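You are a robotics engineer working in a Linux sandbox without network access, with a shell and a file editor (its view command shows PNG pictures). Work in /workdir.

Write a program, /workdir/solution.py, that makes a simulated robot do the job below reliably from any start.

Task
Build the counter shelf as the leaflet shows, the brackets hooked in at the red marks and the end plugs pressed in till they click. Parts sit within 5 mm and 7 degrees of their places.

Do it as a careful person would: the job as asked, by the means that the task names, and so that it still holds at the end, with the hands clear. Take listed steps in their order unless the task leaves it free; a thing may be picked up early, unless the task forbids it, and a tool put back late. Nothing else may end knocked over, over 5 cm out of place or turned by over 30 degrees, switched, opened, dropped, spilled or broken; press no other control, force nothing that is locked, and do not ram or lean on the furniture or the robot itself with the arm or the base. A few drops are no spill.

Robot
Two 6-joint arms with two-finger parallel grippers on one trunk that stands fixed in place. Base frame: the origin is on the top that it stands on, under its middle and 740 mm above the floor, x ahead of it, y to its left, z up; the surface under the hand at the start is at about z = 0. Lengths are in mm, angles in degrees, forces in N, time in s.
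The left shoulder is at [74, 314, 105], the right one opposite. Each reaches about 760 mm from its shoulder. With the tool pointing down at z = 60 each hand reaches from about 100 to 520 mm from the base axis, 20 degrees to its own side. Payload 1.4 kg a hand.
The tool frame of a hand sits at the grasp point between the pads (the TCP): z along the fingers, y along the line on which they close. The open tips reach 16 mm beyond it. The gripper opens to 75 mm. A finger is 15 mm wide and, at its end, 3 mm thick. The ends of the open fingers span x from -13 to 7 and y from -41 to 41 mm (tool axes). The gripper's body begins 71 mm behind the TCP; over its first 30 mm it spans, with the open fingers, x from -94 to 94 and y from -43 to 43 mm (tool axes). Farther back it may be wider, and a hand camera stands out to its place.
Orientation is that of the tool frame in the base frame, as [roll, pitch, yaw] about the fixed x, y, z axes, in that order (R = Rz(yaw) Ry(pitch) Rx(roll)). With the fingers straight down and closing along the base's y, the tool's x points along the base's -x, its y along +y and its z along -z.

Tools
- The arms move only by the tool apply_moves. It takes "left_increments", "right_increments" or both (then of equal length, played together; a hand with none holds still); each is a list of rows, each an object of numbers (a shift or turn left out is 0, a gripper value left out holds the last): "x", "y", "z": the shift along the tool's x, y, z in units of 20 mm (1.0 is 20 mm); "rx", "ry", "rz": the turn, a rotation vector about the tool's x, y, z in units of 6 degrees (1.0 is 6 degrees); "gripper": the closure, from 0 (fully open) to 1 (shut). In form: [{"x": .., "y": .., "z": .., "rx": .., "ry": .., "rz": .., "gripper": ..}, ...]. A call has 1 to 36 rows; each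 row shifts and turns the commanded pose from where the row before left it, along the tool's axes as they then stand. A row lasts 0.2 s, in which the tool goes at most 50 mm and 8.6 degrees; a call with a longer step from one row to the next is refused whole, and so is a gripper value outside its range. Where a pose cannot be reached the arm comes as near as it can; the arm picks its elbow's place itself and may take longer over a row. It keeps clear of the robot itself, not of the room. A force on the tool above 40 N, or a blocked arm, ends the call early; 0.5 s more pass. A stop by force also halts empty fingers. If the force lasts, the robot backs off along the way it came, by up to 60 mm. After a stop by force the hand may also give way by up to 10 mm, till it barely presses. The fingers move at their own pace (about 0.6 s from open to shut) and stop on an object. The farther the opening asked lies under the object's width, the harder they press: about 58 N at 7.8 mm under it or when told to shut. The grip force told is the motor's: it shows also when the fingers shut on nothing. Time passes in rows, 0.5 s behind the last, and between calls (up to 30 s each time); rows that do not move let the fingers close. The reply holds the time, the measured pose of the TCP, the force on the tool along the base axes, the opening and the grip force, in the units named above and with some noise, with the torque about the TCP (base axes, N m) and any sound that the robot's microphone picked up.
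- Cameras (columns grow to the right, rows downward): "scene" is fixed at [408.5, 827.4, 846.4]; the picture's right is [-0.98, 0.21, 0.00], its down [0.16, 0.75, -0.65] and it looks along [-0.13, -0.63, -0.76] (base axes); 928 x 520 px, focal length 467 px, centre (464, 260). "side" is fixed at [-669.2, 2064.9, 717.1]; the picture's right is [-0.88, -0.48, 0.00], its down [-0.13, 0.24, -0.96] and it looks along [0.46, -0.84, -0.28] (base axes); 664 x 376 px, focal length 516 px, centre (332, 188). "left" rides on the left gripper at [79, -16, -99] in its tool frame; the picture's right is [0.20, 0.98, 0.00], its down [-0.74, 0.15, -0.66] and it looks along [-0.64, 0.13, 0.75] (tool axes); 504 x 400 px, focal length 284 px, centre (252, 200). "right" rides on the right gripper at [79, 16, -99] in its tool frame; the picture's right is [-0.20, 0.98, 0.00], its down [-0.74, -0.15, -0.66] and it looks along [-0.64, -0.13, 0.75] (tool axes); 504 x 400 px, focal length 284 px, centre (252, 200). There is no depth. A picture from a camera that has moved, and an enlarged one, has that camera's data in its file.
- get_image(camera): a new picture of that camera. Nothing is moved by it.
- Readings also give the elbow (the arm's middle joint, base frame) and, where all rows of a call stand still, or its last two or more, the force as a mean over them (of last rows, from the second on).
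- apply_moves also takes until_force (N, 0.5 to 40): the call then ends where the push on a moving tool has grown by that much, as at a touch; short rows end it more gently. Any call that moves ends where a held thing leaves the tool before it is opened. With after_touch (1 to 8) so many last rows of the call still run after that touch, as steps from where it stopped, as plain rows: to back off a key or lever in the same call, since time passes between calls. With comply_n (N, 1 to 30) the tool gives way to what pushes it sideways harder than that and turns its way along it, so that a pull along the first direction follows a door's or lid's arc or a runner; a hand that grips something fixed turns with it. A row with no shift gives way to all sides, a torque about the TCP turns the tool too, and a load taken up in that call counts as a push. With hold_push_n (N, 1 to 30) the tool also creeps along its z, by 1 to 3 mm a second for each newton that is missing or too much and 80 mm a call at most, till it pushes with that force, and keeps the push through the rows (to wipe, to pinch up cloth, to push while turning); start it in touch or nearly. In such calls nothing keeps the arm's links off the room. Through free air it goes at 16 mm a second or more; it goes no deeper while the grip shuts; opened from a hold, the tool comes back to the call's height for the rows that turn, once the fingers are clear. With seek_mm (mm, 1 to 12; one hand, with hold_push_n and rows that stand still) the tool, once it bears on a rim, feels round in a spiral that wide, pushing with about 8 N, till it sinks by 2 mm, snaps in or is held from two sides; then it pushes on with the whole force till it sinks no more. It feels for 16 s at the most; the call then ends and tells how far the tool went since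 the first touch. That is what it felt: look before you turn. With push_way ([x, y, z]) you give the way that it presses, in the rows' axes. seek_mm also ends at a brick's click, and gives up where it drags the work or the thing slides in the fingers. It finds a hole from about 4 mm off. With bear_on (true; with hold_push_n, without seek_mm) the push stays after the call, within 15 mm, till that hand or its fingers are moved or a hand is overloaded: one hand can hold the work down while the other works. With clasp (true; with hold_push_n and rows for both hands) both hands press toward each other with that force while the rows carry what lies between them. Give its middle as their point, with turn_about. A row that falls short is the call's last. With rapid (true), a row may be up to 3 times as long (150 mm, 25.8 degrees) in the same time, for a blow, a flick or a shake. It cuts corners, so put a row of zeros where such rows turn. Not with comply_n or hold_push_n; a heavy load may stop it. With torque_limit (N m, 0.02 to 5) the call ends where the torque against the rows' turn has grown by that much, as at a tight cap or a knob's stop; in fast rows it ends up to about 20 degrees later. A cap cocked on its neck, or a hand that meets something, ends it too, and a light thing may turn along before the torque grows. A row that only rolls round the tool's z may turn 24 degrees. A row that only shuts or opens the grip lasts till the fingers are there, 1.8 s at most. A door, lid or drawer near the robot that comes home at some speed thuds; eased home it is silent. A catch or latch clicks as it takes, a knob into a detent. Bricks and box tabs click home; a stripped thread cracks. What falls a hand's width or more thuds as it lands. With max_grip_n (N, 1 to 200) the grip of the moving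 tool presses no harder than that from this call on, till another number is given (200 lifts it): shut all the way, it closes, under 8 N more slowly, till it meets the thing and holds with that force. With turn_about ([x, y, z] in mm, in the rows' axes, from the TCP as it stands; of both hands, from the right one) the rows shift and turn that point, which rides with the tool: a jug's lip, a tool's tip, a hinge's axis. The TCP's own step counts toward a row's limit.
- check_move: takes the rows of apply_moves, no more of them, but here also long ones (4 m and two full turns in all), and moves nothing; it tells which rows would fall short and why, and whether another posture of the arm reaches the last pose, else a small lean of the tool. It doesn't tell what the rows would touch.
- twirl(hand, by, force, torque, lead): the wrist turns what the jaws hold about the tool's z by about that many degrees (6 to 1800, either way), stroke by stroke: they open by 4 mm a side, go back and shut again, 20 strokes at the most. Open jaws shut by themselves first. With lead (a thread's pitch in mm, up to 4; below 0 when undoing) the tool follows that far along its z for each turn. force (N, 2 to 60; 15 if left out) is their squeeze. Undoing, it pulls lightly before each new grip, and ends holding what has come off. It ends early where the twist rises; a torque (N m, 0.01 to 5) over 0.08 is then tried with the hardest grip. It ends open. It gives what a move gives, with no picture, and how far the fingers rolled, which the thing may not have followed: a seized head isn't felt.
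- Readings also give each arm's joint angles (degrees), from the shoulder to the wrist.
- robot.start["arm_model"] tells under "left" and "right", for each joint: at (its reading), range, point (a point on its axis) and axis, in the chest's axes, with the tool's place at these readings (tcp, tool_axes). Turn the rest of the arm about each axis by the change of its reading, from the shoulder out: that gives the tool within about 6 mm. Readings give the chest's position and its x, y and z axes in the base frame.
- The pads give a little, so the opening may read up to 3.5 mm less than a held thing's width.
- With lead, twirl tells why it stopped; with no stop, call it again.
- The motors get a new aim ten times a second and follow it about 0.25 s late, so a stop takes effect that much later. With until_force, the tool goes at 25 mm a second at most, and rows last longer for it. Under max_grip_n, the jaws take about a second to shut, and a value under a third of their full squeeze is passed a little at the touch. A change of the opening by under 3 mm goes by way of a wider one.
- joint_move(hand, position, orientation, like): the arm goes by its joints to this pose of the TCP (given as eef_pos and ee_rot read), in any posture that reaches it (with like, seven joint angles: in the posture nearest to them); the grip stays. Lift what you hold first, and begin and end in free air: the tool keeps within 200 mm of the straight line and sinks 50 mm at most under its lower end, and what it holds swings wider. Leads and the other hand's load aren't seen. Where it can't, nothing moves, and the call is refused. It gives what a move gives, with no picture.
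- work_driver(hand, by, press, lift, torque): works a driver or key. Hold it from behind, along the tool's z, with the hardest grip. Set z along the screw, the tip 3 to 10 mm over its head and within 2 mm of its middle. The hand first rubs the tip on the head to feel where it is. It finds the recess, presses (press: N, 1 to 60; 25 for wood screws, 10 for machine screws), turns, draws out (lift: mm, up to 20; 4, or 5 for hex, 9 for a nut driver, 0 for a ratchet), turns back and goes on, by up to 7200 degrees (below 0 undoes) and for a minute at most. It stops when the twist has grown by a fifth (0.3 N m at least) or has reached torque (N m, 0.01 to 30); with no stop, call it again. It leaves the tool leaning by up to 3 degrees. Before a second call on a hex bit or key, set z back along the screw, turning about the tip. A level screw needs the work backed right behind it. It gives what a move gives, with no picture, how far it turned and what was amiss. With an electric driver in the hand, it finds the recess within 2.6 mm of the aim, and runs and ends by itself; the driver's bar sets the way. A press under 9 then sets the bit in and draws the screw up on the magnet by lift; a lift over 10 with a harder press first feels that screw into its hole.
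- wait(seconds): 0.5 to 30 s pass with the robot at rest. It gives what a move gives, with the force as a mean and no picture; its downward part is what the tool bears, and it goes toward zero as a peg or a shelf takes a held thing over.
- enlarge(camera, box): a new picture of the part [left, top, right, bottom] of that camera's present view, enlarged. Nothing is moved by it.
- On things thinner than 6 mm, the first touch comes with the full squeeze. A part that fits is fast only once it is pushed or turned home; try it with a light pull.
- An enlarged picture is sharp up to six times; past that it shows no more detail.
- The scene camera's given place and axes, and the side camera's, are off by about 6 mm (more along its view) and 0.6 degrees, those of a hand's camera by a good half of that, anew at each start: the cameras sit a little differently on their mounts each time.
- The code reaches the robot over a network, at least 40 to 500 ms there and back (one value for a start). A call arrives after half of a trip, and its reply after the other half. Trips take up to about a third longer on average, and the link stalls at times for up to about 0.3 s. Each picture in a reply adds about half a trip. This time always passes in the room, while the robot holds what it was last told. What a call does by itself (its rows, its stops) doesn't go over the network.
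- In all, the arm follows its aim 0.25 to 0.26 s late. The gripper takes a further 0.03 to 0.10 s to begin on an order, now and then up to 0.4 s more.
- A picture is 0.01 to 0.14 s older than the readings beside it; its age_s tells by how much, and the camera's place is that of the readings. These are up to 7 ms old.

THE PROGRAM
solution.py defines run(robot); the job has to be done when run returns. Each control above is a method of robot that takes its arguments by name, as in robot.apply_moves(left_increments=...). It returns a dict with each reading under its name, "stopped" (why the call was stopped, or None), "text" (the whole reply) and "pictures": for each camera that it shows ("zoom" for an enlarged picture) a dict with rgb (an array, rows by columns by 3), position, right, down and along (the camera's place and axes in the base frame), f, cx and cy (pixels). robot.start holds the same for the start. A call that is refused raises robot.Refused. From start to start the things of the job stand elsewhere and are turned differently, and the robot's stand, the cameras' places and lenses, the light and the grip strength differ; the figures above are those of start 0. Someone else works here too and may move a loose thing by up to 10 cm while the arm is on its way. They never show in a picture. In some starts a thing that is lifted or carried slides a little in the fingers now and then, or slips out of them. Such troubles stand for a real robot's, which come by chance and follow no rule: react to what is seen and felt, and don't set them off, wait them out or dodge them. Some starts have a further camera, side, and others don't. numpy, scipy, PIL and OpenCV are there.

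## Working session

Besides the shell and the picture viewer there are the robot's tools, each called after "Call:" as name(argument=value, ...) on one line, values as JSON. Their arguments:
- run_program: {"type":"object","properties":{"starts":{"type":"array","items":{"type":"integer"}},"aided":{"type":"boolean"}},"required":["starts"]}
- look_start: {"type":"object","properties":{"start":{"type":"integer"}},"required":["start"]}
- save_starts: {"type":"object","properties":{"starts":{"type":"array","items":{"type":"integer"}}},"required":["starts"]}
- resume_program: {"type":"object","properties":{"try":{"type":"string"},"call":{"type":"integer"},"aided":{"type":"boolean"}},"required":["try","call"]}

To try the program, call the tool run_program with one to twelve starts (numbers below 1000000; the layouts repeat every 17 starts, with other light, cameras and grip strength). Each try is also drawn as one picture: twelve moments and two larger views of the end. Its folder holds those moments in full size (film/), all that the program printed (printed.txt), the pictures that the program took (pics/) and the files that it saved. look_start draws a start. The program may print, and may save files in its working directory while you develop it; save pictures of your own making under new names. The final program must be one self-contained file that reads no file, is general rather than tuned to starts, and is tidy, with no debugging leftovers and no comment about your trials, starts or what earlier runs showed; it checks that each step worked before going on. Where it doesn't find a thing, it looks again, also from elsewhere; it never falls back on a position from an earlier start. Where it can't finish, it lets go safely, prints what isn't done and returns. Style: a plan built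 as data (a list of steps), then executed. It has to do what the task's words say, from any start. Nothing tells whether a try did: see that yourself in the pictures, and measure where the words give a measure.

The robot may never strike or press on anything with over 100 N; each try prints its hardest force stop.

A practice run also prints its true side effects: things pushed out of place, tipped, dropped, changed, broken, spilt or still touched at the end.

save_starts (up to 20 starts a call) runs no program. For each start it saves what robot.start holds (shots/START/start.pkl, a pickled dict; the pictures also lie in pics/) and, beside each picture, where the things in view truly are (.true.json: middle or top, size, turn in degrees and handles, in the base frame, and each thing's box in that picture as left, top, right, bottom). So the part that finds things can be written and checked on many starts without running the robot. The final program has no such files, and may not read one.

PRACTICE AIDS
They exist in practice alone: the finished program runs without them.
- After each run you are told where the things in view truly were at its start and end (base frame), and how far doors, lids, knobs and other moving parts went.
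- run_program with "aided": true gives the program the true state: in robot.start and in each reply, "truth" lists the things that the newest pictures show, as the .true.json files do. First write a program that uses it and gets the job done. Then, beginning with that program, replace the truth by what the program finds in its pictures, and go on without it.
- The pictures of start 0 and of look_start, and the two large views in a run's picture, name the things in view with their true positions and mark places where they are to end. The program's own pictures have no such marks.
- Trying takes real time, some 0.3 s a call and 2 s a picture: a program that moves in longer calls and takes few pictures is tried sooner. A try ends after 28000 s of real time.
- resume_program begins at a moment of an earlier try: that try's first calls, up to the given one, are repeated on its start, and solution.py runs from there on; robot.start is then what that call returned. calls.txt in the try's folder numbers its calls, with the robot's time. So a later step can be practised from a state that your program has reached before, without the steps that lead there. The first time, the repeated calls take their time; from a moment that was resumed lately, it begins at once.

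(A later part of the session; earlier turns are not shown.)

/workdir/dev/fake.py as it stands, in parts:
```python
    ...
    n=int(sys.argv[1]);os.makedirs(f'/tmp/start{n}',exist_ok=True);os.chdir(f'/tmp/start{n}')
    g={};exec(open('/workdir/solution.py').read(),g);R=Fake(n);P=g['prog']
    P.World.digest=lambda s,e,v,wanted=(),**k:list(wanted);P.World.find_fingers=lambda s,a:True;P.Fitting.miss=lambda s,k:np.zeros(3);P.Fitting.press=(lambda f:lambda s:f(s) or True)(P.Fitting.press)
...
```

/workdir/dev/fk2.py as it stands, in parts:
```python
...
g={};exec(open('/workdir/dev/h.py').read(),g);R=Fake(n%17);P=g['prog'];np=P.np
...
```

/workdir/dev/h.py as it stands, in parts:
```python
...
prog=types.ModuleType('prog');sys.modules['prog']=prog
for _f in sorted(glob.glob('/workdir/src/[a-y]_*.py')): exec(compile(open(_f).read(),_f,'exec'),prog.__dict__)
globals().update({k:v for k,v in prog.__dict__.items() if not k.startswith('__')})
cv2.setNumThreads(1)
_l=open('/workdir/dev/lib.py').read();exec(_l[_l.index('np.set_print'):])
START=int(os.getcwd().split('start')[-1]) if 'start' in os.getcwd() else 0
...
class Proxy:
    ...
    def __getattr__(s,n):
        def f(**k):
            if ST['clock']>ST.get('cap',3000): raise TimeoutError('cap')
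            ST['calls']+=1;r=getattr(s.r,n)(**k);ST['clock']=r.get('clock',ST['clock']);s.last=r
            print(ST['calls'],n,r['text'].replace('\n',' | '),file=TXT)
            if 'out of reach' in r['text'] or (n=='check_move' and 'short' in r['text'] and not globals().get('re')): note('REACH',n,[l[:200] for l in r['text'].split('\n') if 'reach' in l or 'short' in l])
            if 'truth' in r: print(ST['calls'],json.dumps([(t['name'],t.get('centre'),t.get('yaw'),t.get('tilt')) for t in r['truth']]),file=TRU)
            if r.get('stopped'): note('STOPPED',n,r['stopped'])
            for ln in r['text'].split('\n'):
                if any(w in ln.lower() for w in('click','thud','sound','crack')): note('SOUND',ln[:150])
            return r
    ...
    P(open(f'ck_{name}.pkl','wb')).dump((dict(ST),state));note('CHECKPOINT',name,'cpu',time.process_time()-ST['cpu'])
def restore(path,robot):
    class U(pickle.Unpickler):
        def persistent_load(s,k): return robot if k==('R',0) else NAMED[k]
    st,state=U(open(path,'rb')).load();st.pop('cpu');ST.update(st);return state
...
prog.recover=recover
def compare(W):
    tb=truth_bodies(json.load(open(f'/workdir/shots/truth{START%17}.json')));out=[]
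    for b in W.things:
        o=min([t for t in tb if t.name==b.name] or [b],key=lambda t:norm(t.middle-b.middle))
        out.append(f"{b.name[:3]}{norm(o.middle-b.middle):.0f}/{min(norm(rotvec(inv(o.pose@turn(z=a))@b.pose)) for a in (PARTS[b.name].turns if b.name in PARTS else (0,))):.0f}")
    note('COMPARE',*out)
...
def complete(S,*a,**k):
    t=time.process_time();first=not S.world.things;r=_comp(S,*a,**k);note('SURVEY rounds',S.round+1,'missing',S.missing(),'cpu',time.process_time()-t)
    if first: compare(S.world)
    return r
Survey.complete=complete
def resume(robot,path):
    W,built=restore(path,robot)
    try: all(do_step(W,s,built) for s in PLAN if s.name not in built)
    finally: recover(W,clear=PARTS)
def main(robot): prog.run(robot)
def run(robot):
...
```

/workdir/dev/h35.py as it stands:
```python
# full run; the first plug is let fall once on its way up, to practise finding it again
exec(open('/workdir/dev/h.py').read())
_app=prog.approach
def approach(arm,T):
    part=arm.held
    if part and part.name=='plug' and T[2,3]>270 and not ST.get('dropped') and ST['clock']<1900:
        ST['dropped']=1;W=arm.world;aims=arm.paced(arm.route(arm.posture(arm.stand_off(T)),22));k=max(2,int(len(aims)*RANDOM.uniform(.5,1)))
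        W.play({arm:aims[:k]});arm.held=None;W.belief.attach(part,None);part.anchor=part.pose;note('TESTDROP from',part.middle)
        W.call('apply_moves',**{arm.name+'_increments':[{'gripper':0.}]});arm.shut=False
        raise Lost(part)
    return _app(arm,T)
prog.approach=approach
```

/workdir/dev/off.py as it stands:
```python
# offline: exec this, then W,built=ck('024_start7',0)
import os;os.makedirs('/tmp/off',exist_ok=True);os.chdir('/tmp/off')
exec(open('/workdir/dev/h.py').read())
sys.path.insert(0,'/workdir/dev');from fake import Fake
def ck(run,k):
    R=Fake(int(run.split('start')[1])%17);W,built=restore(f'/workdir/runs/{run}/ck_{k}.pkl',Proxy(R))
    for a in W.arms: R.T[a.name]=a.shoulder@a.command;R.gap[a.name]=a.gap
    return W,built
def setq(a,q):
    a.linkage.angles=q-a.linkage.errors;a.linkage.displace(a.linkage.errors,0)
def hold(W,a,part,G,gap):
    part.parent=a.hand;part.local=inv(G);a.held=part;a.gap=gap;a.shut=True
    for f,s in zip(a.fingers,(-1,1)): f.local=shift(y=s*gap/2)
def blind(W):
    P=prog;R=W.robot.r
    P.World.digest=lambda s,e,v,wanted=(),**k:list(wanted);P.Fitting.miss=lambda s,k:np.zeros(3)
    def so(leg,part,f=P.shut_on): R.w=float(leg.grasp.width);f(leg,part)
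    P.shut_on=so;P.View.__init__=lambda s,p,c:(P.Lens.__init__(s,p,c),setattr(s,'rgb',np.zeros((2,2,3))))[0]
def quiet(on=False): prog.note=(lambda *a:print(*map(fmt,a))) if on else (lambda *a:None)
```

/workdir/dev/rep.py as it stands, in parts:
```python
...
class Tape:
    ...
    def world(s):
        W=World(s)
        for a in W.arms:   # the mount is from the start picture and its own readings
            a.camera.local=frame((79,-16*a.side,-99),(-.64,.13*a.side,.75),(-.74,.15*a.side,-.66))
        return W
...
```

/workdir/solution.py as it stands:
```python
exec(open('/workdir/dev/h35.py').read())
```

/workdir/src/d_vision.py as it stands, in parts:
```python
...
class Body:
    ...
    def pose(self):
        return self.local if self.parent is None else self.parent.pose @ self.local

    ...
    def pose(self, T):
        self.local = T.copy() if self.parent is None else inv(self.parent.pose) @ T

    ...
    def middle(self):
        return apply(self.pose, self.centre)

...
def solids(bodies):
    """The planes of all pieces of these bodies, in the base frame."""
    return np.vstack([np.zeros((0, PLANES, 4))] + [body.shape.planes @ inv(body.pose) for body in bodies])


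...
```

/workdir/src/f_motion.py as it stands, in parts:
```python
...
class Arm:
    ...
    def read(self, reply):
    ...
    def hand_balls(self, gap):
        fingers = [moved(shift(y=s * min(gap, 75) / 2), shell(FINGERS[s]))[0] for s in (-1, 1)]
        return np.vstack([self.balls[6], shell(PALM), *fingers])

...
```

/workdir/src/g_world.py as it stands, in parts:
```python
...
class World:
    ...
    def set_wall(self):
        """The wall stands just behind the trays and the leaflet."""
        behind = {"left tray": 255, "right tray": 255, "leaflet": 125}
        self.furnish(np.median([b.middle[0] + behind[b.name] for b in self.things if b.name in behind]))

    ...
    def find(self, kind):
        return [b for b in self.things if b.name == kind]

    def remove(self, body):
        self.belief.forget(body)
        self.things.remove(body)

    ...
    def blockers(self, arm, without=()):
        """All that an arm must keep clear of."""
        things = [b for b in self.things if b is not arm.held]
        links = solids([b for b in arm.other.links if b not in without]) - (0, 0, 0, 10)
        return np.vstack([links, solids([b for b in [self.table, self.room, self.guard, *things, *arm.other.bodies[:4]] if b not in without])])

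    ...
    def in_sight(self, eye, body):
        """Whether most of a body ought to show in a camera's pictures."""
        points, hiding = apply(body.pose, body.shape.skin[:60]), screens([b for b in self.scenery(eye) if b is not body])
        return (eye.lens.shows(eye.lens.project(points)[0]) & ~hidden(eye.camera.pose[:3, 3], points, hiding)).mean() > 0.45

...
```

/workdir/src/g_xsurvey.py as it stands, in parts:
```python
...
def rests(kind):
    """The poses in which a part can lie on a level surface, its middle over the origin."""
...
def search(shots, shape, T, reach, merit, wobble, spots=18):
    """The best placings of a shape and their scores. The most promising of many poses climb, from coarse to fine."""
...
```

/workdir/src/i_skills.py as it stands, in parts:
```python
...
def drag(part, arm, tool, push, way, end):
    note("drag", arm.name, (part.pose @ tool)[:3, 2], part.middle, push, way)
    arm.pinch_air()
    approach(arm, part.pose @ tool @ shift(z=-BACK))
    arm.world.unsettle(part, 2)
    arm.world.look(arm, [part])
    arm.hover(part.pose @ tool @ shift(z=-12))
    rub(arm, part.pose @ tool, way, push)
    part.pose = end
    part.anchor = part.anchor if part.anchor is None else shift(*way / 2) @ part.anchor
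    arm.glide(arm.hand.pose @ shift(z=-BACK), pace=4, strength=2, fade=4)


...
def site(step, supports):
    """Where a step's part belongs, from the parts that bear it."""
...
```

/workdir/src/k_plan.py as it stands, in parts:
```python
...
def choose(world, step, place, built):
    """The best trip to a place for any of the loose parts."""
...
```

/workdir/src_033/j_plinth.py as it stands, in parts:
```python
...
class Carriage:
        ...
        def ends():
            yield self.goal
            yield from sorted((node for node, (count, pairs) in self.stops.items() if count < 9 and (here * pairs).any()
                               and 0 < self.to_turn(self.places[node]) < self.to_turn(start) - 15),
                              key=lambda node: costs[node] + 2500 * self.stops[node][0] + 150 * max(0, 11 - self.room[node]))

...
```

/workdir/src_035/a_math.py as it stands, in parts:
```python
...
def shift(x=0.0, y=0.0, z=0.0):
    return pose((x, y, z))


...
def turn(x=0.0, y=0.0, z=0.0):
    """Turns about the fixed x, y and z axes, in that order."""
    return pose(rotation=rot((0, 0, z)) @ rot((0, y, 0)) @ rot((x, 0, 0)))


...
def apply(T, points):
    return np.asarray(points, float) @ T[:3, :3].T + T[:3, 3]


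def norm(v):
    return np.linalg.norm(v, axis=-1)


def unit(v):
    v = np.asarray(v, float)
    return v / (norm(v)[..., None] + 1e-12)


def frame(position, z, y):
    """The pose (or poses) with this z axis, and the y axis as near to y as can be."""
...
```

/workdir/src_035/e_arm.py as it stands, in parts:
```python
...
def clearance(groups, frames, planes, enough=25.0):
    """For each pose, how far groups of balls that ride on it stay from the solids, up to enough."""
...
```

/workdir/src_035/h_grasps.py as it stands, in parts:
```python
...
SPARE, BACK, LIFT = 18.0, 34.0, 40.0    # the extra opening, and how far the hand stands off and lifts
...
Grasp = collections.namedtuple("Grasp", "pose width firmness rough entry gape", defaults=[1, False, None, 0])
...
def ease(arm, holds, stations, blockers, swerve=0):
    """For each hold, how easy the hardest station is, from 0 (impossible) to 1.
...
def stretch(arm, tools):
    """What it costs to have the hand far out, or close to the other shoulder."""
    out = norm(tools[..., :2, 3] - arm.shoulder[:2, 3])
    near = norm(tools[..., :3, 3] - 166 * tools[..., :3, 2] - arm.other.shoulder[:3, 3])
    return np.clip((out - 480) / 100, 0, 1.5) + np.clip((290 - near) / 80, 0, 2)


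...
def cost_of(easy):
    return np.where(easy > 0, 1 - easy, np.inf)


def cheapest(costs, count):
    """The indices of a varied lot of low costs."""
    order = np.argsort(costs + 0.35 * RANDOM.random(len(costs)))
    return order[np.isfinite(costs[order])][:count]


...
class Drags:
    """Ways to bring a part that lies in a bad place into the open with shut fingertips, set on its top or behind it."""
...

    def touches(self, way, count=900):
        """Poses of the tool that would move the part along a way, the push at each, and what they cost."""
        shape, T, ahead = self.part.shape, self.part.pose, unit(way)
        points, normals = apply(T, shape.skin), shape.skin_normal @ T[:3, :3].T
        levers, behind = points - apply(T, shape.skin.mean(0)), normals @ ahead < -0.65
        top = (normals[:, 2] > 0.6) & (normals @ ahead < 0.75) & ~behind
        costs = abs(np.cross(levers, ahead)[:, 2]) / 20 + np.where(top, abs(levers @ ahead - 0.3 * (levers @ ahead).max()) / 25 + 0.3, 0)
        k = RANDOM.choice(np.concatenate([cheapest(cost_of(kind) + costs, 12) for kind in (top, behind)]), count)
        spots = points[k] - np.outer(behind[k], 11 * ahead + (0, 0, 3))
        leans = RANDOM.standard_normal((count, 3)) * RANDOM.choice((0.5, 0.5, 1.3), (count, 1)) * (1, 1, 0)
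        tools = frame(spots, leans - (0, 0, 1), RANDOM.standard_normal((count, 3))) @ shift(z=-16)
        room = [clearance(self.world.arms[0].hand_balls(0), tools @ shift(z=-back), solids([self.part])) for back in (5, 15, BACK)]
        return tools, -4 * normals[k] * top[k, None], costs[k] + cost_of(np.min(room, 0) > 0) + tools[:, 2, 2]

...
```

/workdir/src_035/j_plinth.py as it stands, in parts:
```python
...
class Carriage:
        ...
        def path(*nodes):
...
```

```bash
cd /workdir; export OMP_NUM_THREADS=1; cat > /tmp/rp1.py <<'E'
import sys;sys.path.insert(0,'/workdir/dev'); from rp import rep
rep('i_sk','(world.in_sight(arm, part) or world.errors.count(part) % 2)','world.in_sight(arm, part)')
E
python3 /tmp/rp1.py; grep -A12 " drag " runs/035_start155/log.txt | cut -c1-150 | head -64
```

```text
 1639 c1085 drag left [-0.1 -0.5 -0.8] [386.2 210.3 12.6] [0.1 0.0 -4.0] [-36.8 36.8 0.0]
 1647 c1087     mv l 1 lag [0.1 0.4 -0.1 0.2 -0.1 0.1] F [-0.2 0.1 -1.6]
 1653 c1090     mv l 22 lag [0.1 -1.6 -0.0 -0.9 1.2 1.2] F [-1.0 0.0 0.5]
 1653 c1091   pic444 left 0.4s lef0.6 upr0.8 boa1.0 pli0.7 bra0.9 *plu0.7 *plu0.7 *plu0.7
 1658 c1093     mv l 19 lag [-0.4 0.1 0.5 0.3 -0.3 -0.2] F [-0.1 0.3 -0.2]
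 1661 c1095     mv l 15 lag [-0.2 -1.3 0.5 1.8 -2.7 0.2] F [0.2 0.3 2.4]
 1661 c1095 low [5.0 -0.4 -1.2 -0.3 -0.5 0.1] [0.2 0.3 2.4]
 1666 c1097     mv l 22 lag [-0.5 -0.2 0.5 0.3 -0.3 -0.3] F [1.5 0.7 -1.2]
 1666 c1097 rub [8.0 -6.3 12.0 -3.5 -1.7 1.2] [1.5 0.7 -1.2]
 1670 c1099     mv l 14 lag [-0.2 -0.2 0.9 -0.2 -0.3 0.1] F [0.0 0.5 -0.3]
 1670 c1099 FAILED <prog.Body object at 0x7fe82baeaf90>
 1670 c1099    why Lost ['plug'] ['fit_part', 'fetch']
 1676 c1102     mv l 21 lag [-0.5 0.9 -0.0 2.6 -0.8 -1.4] F [-0.4 -0.2 -1.7]
--
 1761 c1137 drag left [0.2 -0.5 -0.8] [386.2 210.4 12.4] [0.0 -0.0 -4.0] [-16.0 27.7 0.0]
 1768 c1139     mv l 1 lag [-0.1 0.3 -0.0 0.4 -0.1 0.0] F [0.2 0.4 -1.6]
 1774 c1142     mv l 19 lag [0.5 -1.6 -0.5 2.2 1.1 1.4] F [-0.4 -0.1 0.9]
 1774 c1143   pic462 left 0.4s lef0.6 boa1.0 pli0.6 *plu0.7 *plu0.7 *plu0.7
 1779 c1145     mv l 20 lag [-0.3 -0.3 0.6 0.7 -0.3 -0.1] F [0.8 -0.1 0.3]
 1783 c1147     mv l 16 lag [-0.4 -1.6 0.2 0.6 -3.2 -0.5] F [-0.2 0.0 3.7]
 1783 c1147 low [5.1 2.7 -1.7 0.2 -0.6 0.2] [-0.2 0.0 3.7]
 1787 c1149     mv l 16 lag [-0.4 -0.7 1.0 0.4 -0.7 -0.5] F [0.5 -0.2 -0.4]
 1787 c1149 rub [11.8 -4.4 13.2 -3.0 -2.9 -0.2] [0.5 -0.2 -0.4]
 1790 c1151     mv l 14 lag [-0.2 -0.8 1.1 0.0 0.0 0.0] F [-0.7 0.3 -0.5]
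 1790 c1151 FAILED <prog.Body object at 0x7fe82baea9f0>
 1790 c1151    why Lost ['plug'] ['fit_part', 'fetch']
 1796 c1154     mv l 18 lag [0.5 0.8 -0.1 -0.3 -2.0 -0.9] F [-0.1 0.0 -1.1]
--
 1897 c1192 drag left [-0.0 -0.4 -0.9] [386.6 210.5 12.3] [0.0 -0.0 -4.0] [-20.6 24.5 0.0]
 1904 c1194     mv l 1 lag [-0.2 0.2 -0.1 0.3 0.1 -0.1] F [0.5 -0.7 -2.1]
 1911 c1197     mv l 26 lag [0.1 -1.7 0.0 -0.7 -1.4 1.0] F [-0.6 0.4 0.4]
 1911 c1198   pic481 left 0.5s lef0.7 upr0.9 boa1.0 pli0.7 bra0.9 *plu0.6 *plu0.6 *plu0.6
 1916 c1200     mv l 20 lag [-0.2 -0.2 0.8 0.8 -0.1 0.1] F [1.0 -0.5 0.1]
 1920 c1202     mv l 16 lag [-0.2 -1.2 0.7 0.6 -1.9 0.1] F [-0.1 0.9 1.0]
 1920 c1202 low [5.6 -0.6 2.5 -0.6 -0.7 0.1] [-0.1 0.9 1.0]
 1924 c1204     mv l 15 lag [-0.2 -0.3 0.7 0.0 -0.8 0.0] F [1.2 0.5 -0.1]
 1924 c1204 rub [10.2 -5.9 11.6 -2.6 -2.4 0.3] [1.2 0.5 -0.1]
 1927 c1206     mv l 14 lag [-0.5 -0.9 1.3 0.0 -0.2 0.0] F [-0.7 -0.5 -0.2]
 1927 c1206 FAILED <prog.Body object at 0x7fe82bae9d90>
 1927 c1206    why Lost ['plug'] ['fit_part', 'fetch']
 1933 c1209     mv l 20 lag [0.3 0.8 0.1 2.4 -1.9 -0.5] F [-0.7 0.5 -0.9]
--
 2016 c1244 drag left [0.0 -0.2 -1.0] [386.7 210.5 12.1] [-0.0 0.0 -0.0] [-18.6 39.9 0.0]
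 2023 c1246     mv l 1 lag [0.0 0.2 -0.1 0.2 0.1 -0.1] F [-0.6 -1.0 -1.4]
 2032 c1249     mv l 34 lag [-0.2 -1.9 -0.3 1.6 -0.4 0.7] F [-0.7 0.0 1.1]
 2032 c1250   pic499 left 0.5s lef0.7 upr0.9 boa1.0 pli0.9 bra0.7 *plu0.6 *plu0.6 *plu0.6
 2037 c1252     mv l 21 lag [-0.6 -0.3 1.0 0.7 -0.1 -0.3] F [0.9 0.9 0.7]
 2041 c1254     mv l 13 lag [-0.6 -1.3 0.7 1.2 -0.3 -0.3] F [0.5 0.4 1.1]
 2041 c1254 low [3.7 3.0 -7.0 0.2 0.2 0.3] [0.5 0.4 1.1]
 2046 c1256     mv l 21 lag [-0.6 -1.3 0.5 -0.1 -0.8 -0.3] F [1.1 -0.1 1.6]
 2046 c1256 rub [-1.4 2.4 -7.4 0.2 1.4 0.1] [1.1 -0.1 1.6]
 2049 c1258     mv l 14 lag [-0.4 -1.0 1.0 0.2 -0.0 -0.0] F [-0.1 -0.3 -0.4]
 2049 c1258 FAILED <prog.Body object at 0x7fe82bae9c70>
 2049 c1258    why Lost ['plug'] ['fit_part', 'fetch']
 2055 c1261     mv l 19 lag [0.8 1.0 -0.5 -0.1 -0.2 -0.6] F [1.2 -0.5 -1.5]
```

```bash
cd /workdir; cat > /tmp/a.py <<'E'
import glob,re,numpy as np
np.set_printoptions(precision=0,suppress=True)
for d in sorted(glob.glob('runs/03[2345]_*')):
    L=open(d+'/log.txt').read().split('\n');step=''
    for i,l in enumerate(L):
        if '=====' in l: step=l.split('=====')[1].strip()
        m=re.search(r' drag (\w+) \[(.*?)\] \[(.*?)\] \[(.*?)\] \[(.*?)\]',l)
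        if m:
            z,mid,push,way=[np.array(m[k].split(),float) for k in (2,3,4,5)]
            rest=L[i+1:i+200];nx=[re.search(r'c\d+ \[(.*?)\] (inf|[\d.]+) ',x) for x in rest];nx=[np.array(x[1].split(),float) for x in nx if x][:2]
            lo=[x.split(' low ')[1][:16] for x in rest[:9] if ' low ' in x];ru=[x.split(' rub ')[1][:17] for x in rest[:11] if ' rub ' in x]
            nx=min(nx,key=lambda p:np.linalg.norm(p-mid)) if nx else mid*np.nan
            print(d[5:8],d[-3:],step[:22],'top' if abs(push).max()>1 else 'behind',mid,'way',way[:2],'got',(nx-mid),lo,ru)
E
python3 /tmp/a.py
```

```text
033 119 upper right bracket 0 top [503. 385.  37.] way [-104.   60.] got [-125.  205.   18.] ['[2.2 -4.5 11.0 -'] ['[8.9 -4.4 13.5 -1']
033 125 upper right bracket 0 top [605. 402.   6.] way [-16.   3.] got [-14.   0.   1.] ['[0.2 -0.9 -2.6 -'] ['[-1.4 3.1 -2.4 -0']
033 130 right upright 1 behind [ 370. -299.   24.] way [36. -6.] got [26. -2.  0.] ['[0.5 -1.0 0.2 0.'] ['[2.6 0.9 1.1 0.5 ']
033 130 right upright 2 top [ 396. -301.   24.] way [-10.  12.] got [-1.  1. -0.] ['[2.1 -3.3 -0.3 -'] ['[8.8 -11.2 10.6 -']
033 130 right upright 3 top [ 396. -301.   24.] way [-30.  21.] got [-0. -0.  0.] ['[0.7 -6.5 0.2 -1'] ['[10.0 -11.4 8.2 -']
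034 140 right plug 0 behind [ 142. -262.   11.] way [ 8. 88.] got [-11.  28.   2.] ['[1.8 -0.6 -1.3 0'] ['[-2.9 -2.0 0.5 -0']
034 142 upper right bracket 0 top [605. 399.   5.] way [ -7. -14.] got [2. 1. 2.] ['[2.4 0.3 1.1 0.2'] ['[5.8 -2.3 8.8 0.4']
034 142 upper right bracket 1 top [607. 400.   7.] way [-16.  -4.] got [-16.  -2.   0.] ['[1.4 2.8 -0.0 0.'] ['[2.1 2.6 -0.3 0.6']
034 144 lower rail 0 top [ 388. -310.   24.] way [-36.   6.] got [5. 1. 1.] ['[1.5 0.0 0.4 -0.'] ['[-0.8 0.6 0.5 -0.']
034 144 lower rail 1 top [ 392. -309.   25.] way [-55.  10.] got [-89.  15.  -1.] ['[0.8 -2.0 0.2 -0'] ['[-3.1 -2.0 0.4 -1']
034 145 upper rail 0 behind [ 382. -377.   12.] way [ -5. -28.] got [ 1. -6. -7.] ['[2.1 -0.1 -0.5 -'] ['[0.4 1.8 -0.7 0.7']
034 151 right upright 1 top [ 328. -322.   24.] way [32. -3.] got [10. -2.  0.] ['[3.8 -3.9 -4.6 -'] ['[0.1 -12.4 -1.6 -']
034 151 right upright 2 top [ 338. -324.   25.] way [-60.  22.] got [-2.  1.  1.] ['[-0.4 -0.6 -0.6 '] ['[5.0 -9.5 9.6 -3.']
034 151 right upright 3 top [ 336. -323.   25.] way [-53.  19.] got [-24.   2.  -1.] ['[1.2 0.6 0.3 -0.'] ['[5.4 -4.1 3.2 -1.']
035 155 right plug 1 top [386. 210.  13.] way [-37.  37.] got [ 0.  0. -0.] ['[5.0 -0.4 -1.2 -'] ['[8.0 -6.3 12.0 -3']
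035 155 right plug 2 top [386. 210.  12.] way [-16.  28.] got [ 0.  0. -0.] ['[5.1 2.7 -1.7 0.'] ['[11.8 -4.4 13.2 -']
035 155 right plug 3 top [387. 210.  12.] way [-21.  24.] got [ 0.  0. -0.] ['[5.6 -0.6 2.5 -0'] ['[10.2 -5.9 11.6 -']
035 155 right plug 4 behind [387. 210.  12.] way [-19.  40.] got [-18.  39.  -2.] ['[3.7 3.0 -7.0 0.'] ['[-1.4 2.4 -7.4 0.']
035 158 upper board 2 behind [ 391. -291.   37.] way [71. 12.] got [65. -6.  0.] ['[0.8 -0.1 -2.7 0'] ['[0.5 2.4 -4.0 0.7']
035 158 upper board 3 behind [ 455. -297.   38.] way [ -7. -27.] got [nan nan nan] ['[-0.8 -1.7 -2.5 '] ['[-3.7 -8.0 0.1 -1']
035 158 upper board 4 behind [ 454. -301.   34.] way [ -4. -40.] got [ -1. -28.   5.] ['[1.4 0.2 -4.6 -0'] ['[-2.6 -9.7 -6.7 -']
035 159 upper left bracket 1 top [604. 403.   5.] way [-16.  -1.] got [nan nan nan] ['[-0.4 1.5 -1.1 0'] ['[0.3 1.3 -1.0 0.3']
035 160 lower rail 0 top [ 399. -303.   24.] way [-28.   0.] got [-24.   1.   1.] ['[-1.9 -2.3 -0.9 '] ['[-3.7 -2.4 -0.9 -']
035 162 upper left bracket 1 behind [ 467. -192.   35.] way [  63. -173.] got [  48. -152.  -14.] ['[0.3 -0.7 -4.1 -'] ['[0.4 -8.3 -5.4 -1']
035 162 right plug 4 top [420. 319.  11.] way [-62. -17.] got [nan nan nan] ['[2.8 -4.2 4.1 -1'] ['[15.1 -0.7 8.7 -0']
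035 166 right plug 1 top [120. 255.  12.] way [ 12. -67.] got [ -3. -17.  -2.] ['[-1.3 -0.4 -2.1 '] ['[-8.5 18.2 12.0 4']
035 166 right plug 2 top [116. 238.  10.] way [  18. -102.] got [ 4. -2. -0.] ['[-0.3 -2.0 -2.2 '] ['[-8.1 18.1 10.0 4']
035 166 right plug 3 top [120. 235.  10.] way [  10. -112.] got [  12. -127.    0.] ['[-1.8 3.9 1.0 1.'] ['[-4.5 11.9 1.5 3.']
```

```bash
cd /workdir; export OMP_NUM_THREADS=1; cat > /tmp/rp1.py <<'E'
import sys;sys.path.insert(0,'/workdir/dev'); from rp import rep
s=open('/workdir/src/h_grasps.py').read()
a=s.index('    def touches(self, way')
s=s[:a]+'''    def touches(self, way, on_top, count=600):
        """Poses of the tool that would move the part along a way, the push at each, and what they cost."""
        shape, T, ahead = self.part.shape, self.part.pose, unit(way)
        points, normals = apply(T, shape.skin), shape.skin_normal @ T[:3, :3].T
        levers, facing = points - apply(T, shape.skin.mean(0)), normals @ ahead
        costs = abs(np.cross(levers, ahead)[:, 2]) / 20 + on_top * abs(levers @ ahead - 0.3 * (levers @ ahead).max()) / 25
        costs += cost_of((normals[:, 2] > 0.6) & (abs(facing) < 0.75) if on_top else facing < -0.65)
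        k = RANDOM.choice(np.argsort(costs)[:12], count)
        spots = points[k] - (not on_top) * (11 * ahead + (0, 0, 3))
        leans = RANDOM.standard_normal((count, 3)) * RANDOM.choice((0.5, 0.5, 1.3), (count, 1)) * (1, 1, 0)
        tools = frame(spots, leans - (0, 0, 1), RANDOM.standard_normal((count, 3))) @ shift(z=-16)
        room = [clearance(self.world.arms[0].hand_balls(0), tools @ shift(z=-back), solids([self.part])) for back in (5, 15, BACK)]
        return tools, -4 * on_top * normals[k], costs[k] + cost_of(np.min(room, 0) > 0) + tools[:, 2, 2]

    def best(self, below):
        """The arm, its tool in the part's frame, its push, the way and the part's pose after it, for the drag that leaves the
        cheapest pick; or None. Pushing from behind is the surer way."""
        index = cheapest(np.where(self.costs < below, 3 * self.costs, np.inf), 50)
        for on_top, k in itertools.product((False, True) if self.world.setbacks % 3 < 2 else (True, False), index):
            way, (tools, pushes, costs) = self.ways[k], self.touches(self.ways[k], on_top)
            stations = [(shift(*share * way), 0, back) for share, back in ((0, BACK), (0, 0), (0.33, 0), (0.67, 0), (1, 0), (1, BACK))]
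            costs = costs + [cost_of(ease(arm, Grasp(tools, 0 * pushes[:, 0]), stations, self.blockers[arm])) + stretch(arm, tools)
                             for arm in self.world.arms]
            if costs.min() < np.inf:
                side, j = np.unravel_index(costs.argmin(), costs.shape)
                return self.world.arms[side], inv(self.part.pose) @ tools[j], pushes[j], way, self.ends[k]
'''
open('/workdir/src/h_grasps.py','w').write(s)
rep('i_sk','    rub(arm, part.pose @ tool, way, push)','    rub(arm, shift(*0.6 * push) @ part.pose @ tool, way, push)')
E
python3 /tmp/rp1.py; cat dev/t38.py; cat dev/build.py; sed -n '/^np.set_print/,$p' dev/lib.py | head -50
```

```text
# offline: a plug under the lower board, and the feel-in / close survey code paths
exec(open('/workdir/dev/off.py').read())
W,built=ck('034_start142',11);quiet(True)
p=[b for b in W.find('plug')];W.remove(p[1]);p=p[0];step=PLAN[11];place=site(step,[built['left upright']])
print(built['plinth'].middle,built['lower board'].middle)
for n in range(6):
    r=rests('plug')[n%len(rests('plug'))];p.pose=shift(274+20*(n%3),51,17.5)@turn(z=67*n)@r;W.setbacks=1;t=time.time()
    quiet();trip=choose(W,step,place,built);d=Drags(W,p).best(trip.taking-.7) if trip.taking>2.15 else None
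    print(n,p.middle.round(),p.pose[2,:3].round(1),round(trip.cost,1),round(trip.taking,1),len(trip.legs),d and ((p.pose@d[1])[:3,2].round(1),d[3].round()),round(time.time()-t))
import glob
def text(): return ''.join(open(f).read().rstrip('\n')+'\n\n\n' for f in sorted(glob.glob('/workdir/src/[a-y]_*.py'))).rstrip('\n')+'\n'
if __name__=='__main__': open('/workdir/dev/prog.py','w').write(text())
np.set_printoptions(precision=2,suppress=True,linewidth=170)
def load(f):
    p=json.load(open(f[:-4]+'.json'));p={k:np.array(v) for k,v in p.items()};p['rgb']=cv2.imread(f)[:,:,::-1].copy();return p
def draw(view,outlines,s=1,gam=0.7):
    im=(255*(view.rgb/255.)**gam).astype(np.uint8)
    if s!=1: im=cv2.resize(im,None,fx=s,fy=s,interpolation=cv2.INTER_CUBIC)
    for o in outlines:
        if o.view is not view or not len(o.point): continue
        px=o.lines()[1];sure=o.match(0)[3] if o.found is not None else np.zeros(len(px))
        for p,k in zip(px,sure):
            cv2.circle(im,tuple(np.round(((p+.5)*s-.5)*16).astype(int).tolist()),16,(0,255,255) if k>.5 else (255,0,255),-1,cv2.LINE_AA,4)
    return im
def sheet(ims,cols=2,out='/workdir/v/m.png',scale=1):
    w=max(i.shape[1] for i in ims);h=max(i.shape[0] for i in ims)
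    ims=[np.pad(i,((0,h-i.shape[0]),(0,w-i.shape[1]),(0,0))) for i in ims]
    while len(ims)%cols: ims.append(ims[0]*0)
    M=np.vstack([np.hstack(ims[i:i+cols]) for i in range(0,len(ims),cols)])
    if scale!=1: M=cv2.resize(M,None,fx=scale,fy=scale,interpolation=cv2.INTER_AREA)
    cv2.imwrite(out,M[:,:,::-1])
def wire(im,p,shape,T,col=(255,255,0),s=1,C=None):
    C=camera_pose(p) if C is None else C
    P=apply(inv(C)@T,shape.point);ok=P[:,2]>20;uv=(P[ok,:2]/P[ok,2:]*p['f']+[p['cx'],p['cy']])*s-.5
    uv=uv.round().astype(int);uv=uv[(uv>=0).all(1)&(uv[:,0]<im.shape[1])&(uv[:,1]<im.shape[0])];im[uv[:,1],uv[:,0]]=col
def qread(r,h):
    a=r[h+'_joint angles']; s=1 if h=='left' else -1
    return np.array([-s*a[0],a[1],a[3],a[4],s*(a[5]-90),-s*a[6]])
def bright(rgb,s=1,gam=.7):
    im=(255*(np.asarray(rgb)/255)**gam).astype(np.uint8)
    return cv2.resize(im,None,fx=s,fy=s,interpolation=cv2.INTER_CUBIC) if s!=1 else im
def truth_bodies(truth):
    out=[]
    for t in truth:
        k=t['name'].split()[-1]
        if k=='tray': k='left tray' if t['centre'][1]>0 else 'right tray'
        if k not in SHAPES: continue
        R=turn(z=t['yaw']);tilt=t['tilt']
        if k=='upright': R=R@turn(x=-90)
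        elif k=='board': R=R@turn(x=-90)
        elif k=='rail' and tilt>45: R=R@turn(x=90)
        elif k=='bracket' and tilt>45: R=turn(z=t['yaw']-90+27.2)@turn(y=90)
        elif k=='bracket': R=R@turn(x=tilt)
        b=Body(k,SHAPES[k],shift(*t['centre'])@R@shift(*-SHAPES[k].centre));b.odd=(k=='bracket' and 0<tilt) or (k=='rail' and tilt>45)
        out.append(b)
    return out
```

```bash
cd /workdir; export OMP_NUM_THREADS=1; cat > dev/t40.py <<'E'
exec(open('/workdir/dev/off.py').read())
for run,k,kind,xy,z in (('035_start162',12,'plug',(519,271),0),('035_start159',7,'bracket',(509,-97),0),('035_start155',12,'plug',(386,210),0),('035_start153',12,'plug',(413,208),17)):
    W,built=ck(run,k)
    p=[b for b in W.find(kind) if b not in built.values()]
    for x in p[1:]: W.remove(x)
    p=p[0];step=PLAN[k];place=site(step,[built[step.on[0]]]);W.set_wall()
    print(run,'leaflet',W.find('leaflet')[0].middle,'plinth',built['plinth'].middle,W.wall)
    for n in range(2):
        r=rests(kind)[(n+1)%len(rests(kind))];p.pose=shift(*xy,z)@turn(z=67*n)@r;W.setbacks=1;t=time.time()
        quiet();trip=choose(W,step,place,built);t1=time.time();d=Drags(W,p).best(trip.taking-.7) if trip.taking>2.15 else None
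        print(n,p.middle.round(),p.pose[2,:3].round(1),round(trip.cost,1),round(trip.taking,1),len(trip.legs),d and ((p.pose@d[1])[:3,2].round(1),d[2],d[3].round()),round(t1-t),round(time.time()-t1))
E
python3 dev/t40.py & python3 dev/fk2.py 2 | tail -5; wait
```

```text
Not done: left plug, right plug.
time 1186.3000000000004Traceback (most recent call last):
  File "/workdir/dev/t40.py", line 6, in <module>
    p=p[0];step=PLAN[k];place=site(step,[built[step.on[0]]]);W.set_wall()
      ~^^^
IndexError: list index out of range
```

```bash
cd /workdir; export OMP_NUM_THREADS=1; cat dev/fk2.py; grep -n "text" dev/fake.py | head; sed -i "s/    p=p\[0\];step/    p=p[0] if p else W.add(kind,np.eye(4),(1,1));step/; s/^    W,built=ck(run,k)/    W,built=ck(run,k);W.find('leaflet')[0].shape=SHAPES['leaflet']/" dev/t40.py; python3 dev/t40.py
```

```text
# offline run of the whole plan with truth instead of the survey, no vision
import sys,os,json
sys.path.insert(0,'/workdir/dev');from fake import *
Fake.wait=lambda s,**k:s.reply()
n=int(sys.argv[1]);os.makedirs(f'/tmp/start{n}',exist_ok=True);os.chdir(f'/tmp/start{n}');open('log.txt','w')
g={};exec(open('/workdir/dev/h.py').read(),g);R=Fake(n%17);P=g['prog'];np=P.np
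P.World.digest=lambda s,e,v,wanted=(),**k:list(wanted);P.World.find_fingers=lambda s,a:True;P.Fitting.miss=(lambda f:lambda s,k:f(s,k) if k is None else np.zeros(3))(P.Fitting.miss);P.is_seated=(lambda f:lambda p,T:f(p,T) or P.norm(p.pose[:3,3]-T[:3,3])<25)(P.is_seated);P.Fitting.press=(lambda f:lambda s:f(s) or True)(P.Fitting.press)
def so(leg,part,f=P.shut_on): R.w=float(leg.grasp.width);f(leg,part)
P.shut_on=so;P.View.__init__=lambda s,p,c:(P.Lens.__init__(s,p,c),setattr(s,'rgb',np.zeros((2,2,3))))[0]
def complete(S):
    W=S.world
    if W.things:
        for b in list(S.lost): S.adopt(W.add(b.name,b.pose,(2,2)))
        return
    if len(sys.argv)>2: W0,_=g['restore'](f'/workdir/runs/{sys.argv[2]}/ck_s.pkl',None);bodies=W0.things
    else: bodies=g['truth_bodies'](json.load(open(f'/workdir/shots/truth{n%17}.json')))
    for b in bodies: W.add(b.name,b.pose,(1,.3))
    c=np.mean([b.middle for b in W.things if 'tray' in b.name],0);W.furnish(c[0]+255)
    if not W.find('leaflet'): W.add('leaflet',P.level(c[0]+130,c[1],0,-90),(1,1))
P.Survey.complete=complete
g['run'](R);print('time',R.t)
9:        r=dict(s.start,stopped=None,text='',clock=s.t)
24:    def check_move(s,**k): return dict(text='',stopped=None)
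27:    def enlarge(s,camera,box): s.t+=.5;return dict(pictures={'zoom':s.start['pictures'][camera]},stopped=None,text='')
035_start162 leaflet [512.23 125.88 132.5 ] plinth [316.18  70.89  35.31] 635.0047406978157
0 [519. 271.  13.] [1. 0. 0.] inf inf 0 (array([ 0.2, -0.8, -0.5]), array([-0., -0., -4.]), array([ 8., 23.,  0.])) 3 4
1 [519. 271.  13.] [0.9 0.  0.4] inf inf 0 (array([ 0.4, -0.7, -0.6]), array([-0.71, -1.4 , -3.68]), array([14., 20.,  0.])) 4 4
035_start159 leaflet [518.3   71.3  132.54] plinth [324.31  22.36  35.21] 638.1130690135578
0 [509. -97.   7.] [1. 0. 0.] inf inf 0 None 6 10
1 [509. -97.  13.] [0.  0.3 0.9] inf inf 0 (array([ 0.4,  0.8, -0.4]), array([-1.36,  0.1 , -3.76]), array([19., -5.,  0.])) 3 7
035_start155 leaflet [513.93  77.46 132.67] plinth [317.45  24.74  34.88] 635.8430959437657
0 [386. 210.  13.] [1. 0. 0.] inf inf 0 (array([ 0.1, -0.5, -0.8]), array([ 0., -0.,  0.]), array([-21.,  29.,   0.])) 4 1
1 [386. 210.  13.] [0.9 0.  0.4] inf inf 0 (array([ 0.1, -0.5, -0.9]), array([ 0., -0.,  0.]), array([-37.,  37.,   0.])) 7 1
035_start153 leaflet [511.61 178.76 132.56] plinth [322.6  118.89  34.99] 634.7962675417243
0 [413. 208.  30.] [1. 0. 0.] inf inf 0 None 5 6
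1 [413. 208.  30.] [0.9 0.  0.4] inf inf 0 None 5 6
```

```bash
cd /workdir; grep -A25 "===== left plug 0" /tmp/start2/log.txt | cut -c1-150; tail -20 /tmp/start2/log.txt | cut -c1-150
```

```text
 1114 c851 ===== left plug 0
 1114 c851 [104.0 -189.0 12.0] 1.31 0.37 ['right', 'left']
 1114 c851 [297.0 581.0 12.0] 0.97 0.30 ['left']
 1114 c851 leg left [0.0 4.6 12.9] [0.0 -0.8 -0.6] [0.0 0.6 -0.8] 25.80 0.77 18.00 0.00
 1119 c854     mv l 17 lag [0.2 0.0 0.4 0.1 0.2 0.3] F [-0.9 -0.5 -0.2]
 1120 c855 pre [-15.4 0.3 2.4 -0.5 -0.8 -0.2]
 1124 c857     mv l 15 lag [0.2 -0.0 0.4 0.1 0.2 0.3] F [-0.9 -0.5 -0.2]
 1124 c858 pre [-2.6 -0.2 0.1 0.3 0.2 0.1]
 1129 c860     mv l 21 lag [0.2 0.0 0.4 0.1 0.2 0.3] F [-0.9 -0.5 -0.2]
 1129 c860 at [1.3 0.1 -0.1 -0.1 -0.1 -0.0]
 1130 c861 gap 25.80 25.80
 1134 c863     mv l 16 lag [0.2 -0.0 0.4 0.1 0.2 0.3] F [-0.9 -0.5 -0.2]
 1134 c863 lift [0.5 0.1 -0.5 -0.1 0.0 -0.0]
 1134 c864 slid [0.0 0.0 0.0 0.0 0.0 0.0]
 1139 c866     mv l 20 lag [-0.0 -0.0 0.2 0.1 -0.2 -0.2] F [-0.9 -0.5 -0.2]
 1140 c867 slid [0.0 0.0 0.0 0.0 0.0 0.0]
 1140 c870 first [0.0 0.0 0.0] doubt [10.8 9.2 16.1]
 1147 c872     mv r 25 lag [0.0 -0.2 0.6 -0.5 0.2 0.4] F [0.6 1.0 0.0]
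 1147 c872 watcher True
 1148 c879    why AttributeError [''] ['<genexpr>', 'do_step', 'do_step', 'fit_part', 'run', 'prepare', 'refit_plug', 'screen', 'claim']
 1153 c882     mv l 8 lag [0.0 -0.1 0.2 0.1 -0.3 -0.2] F [-0.9 -0.5 -0.2]
 1159 c884     mv l 26 lag [0.2 -0.1 0.3 0.2 0.0 0.4] F [-0.9 -0.5 -0.2]
 1159 c885 slid [0.0 0.0 0.0 0.0 0.0 0.0]
 1163 c887     mv l 14 lag [0.2 -0.1 0.3 0.2 0.0 0.4] F [-0.9 -0.5 -0.2]
 1168 c889     mv l 22 lag [0.2 -0.0 0.3 0.2 0.0 0.4] F [-0.9 -0.5 -0.2]
 1168 c889 down [3.5 2.8 3.9 0.7 -0.8 -0.3]
    fitting.run()
    ~~~~~~~~~~~^^
  File "/workdir/src/i_skills.py", line 394, in run
    self.prepare(attempt)
    ~~~~~~~~~~~~^^^^^^^^^
  File "/workdir/src/i_skills.py", line 382, in prepare
    refit_plug(self.arm)
    ~~~~~~~~~~^^^^^^^^^^
  File "/workdir/src/i_skills.py", line 115, in refit_plug
    shot.screen([])
    ~~~~~~~~~~~^^^^
  File "/workdir/src/g_xsurvey.py", line 119, in screen
    self.view.claim(Outline(self.view, body, screens(self.robot + things), 9000))
    ~~~~~~~~~~~~~~~^^^^^^^^^^^^^^^^^^^^^^^^^^^^^^^^^^^^^^^^^^^^^^^^^^^^^^^^^^^^^^
  File "/workdir/src/d_vision.py", line 134, in claim
    cv2.circle(self.claimed, (int(u), int(v)), int(1.8 + 0.7 * self.f / depth), 1, -1)
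               ^^^^^^^^^^^^
AttributeError: 'View' object has no attribute 'claimed'. Did you mean: 'claim'?

 1186 c902 END cpu 28.84 MB 262
```

```bash
cd /workdir; export OMP_NUM_THREADS=1; sed -i "s/^P.Survey.complete=complete/P.Survey.complete=complete;P.refit_plug=lambda a:None/" dev/fk2.py; python3 dev/fk2.py 2 | tail -3
cat > dev/mk.py <<'E'
# writes a self-contained solution.py: the program plus the logging harness
import glob,sys
h=open('/workdir/dev/h.py').read();l=open('/workdir/dev/lib.py').read()
src={f:open(f).read() for f in sorted(glob.glob('/workdir/src/[a-y]_*.py'))}
a=h.index('for _f in sorted');b=h.index('\n',a)
h=h[:a]+'_SRC='+repr(src)+"\nfor _f,_t in _SRC.items(): exec(compile(_t,_f,'exec'),prog.__dict__)"+h[b:]
a=h.index("_l=open(");b=h.index('\n',a)
h=h[:a]+l[l.index('np.set_print'):l.index('def load')]+l[l.index('def draw'):l.index('def sheet')]+h[b:]
h=h.replace("    if first: compare(S.world)\n","");a=h.index('def compare');b=h.index('_comp=');h=h[:a]+h[b:]
a=h.index('def restore(path');b=h.index('_step=');h=h[:a]+h[b:]
a=h.index('def resume(');b=h.index('def main');h=h[:a]+h[b:]
h=h.replace("ST.get('cap',3000)","ST.get('cap',3600)")
open('/workdir/solution.py','w').write(h)
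E
python3 dev/mk.py; cp -r src src_036; cd /tmp/off && python3 -c "
import runpy;g=runpy.run_path('/workdir/solution.py');print(g['run'])"; grep -c "open(" /workdir/solution.py; df -h /workdir | tail -1
```

```text
The shelf is built.
time 1343.800000000001
<function run at 0x7f11ddd476a0>
4
/dev/vda        252G   27G   55G  33% /
```

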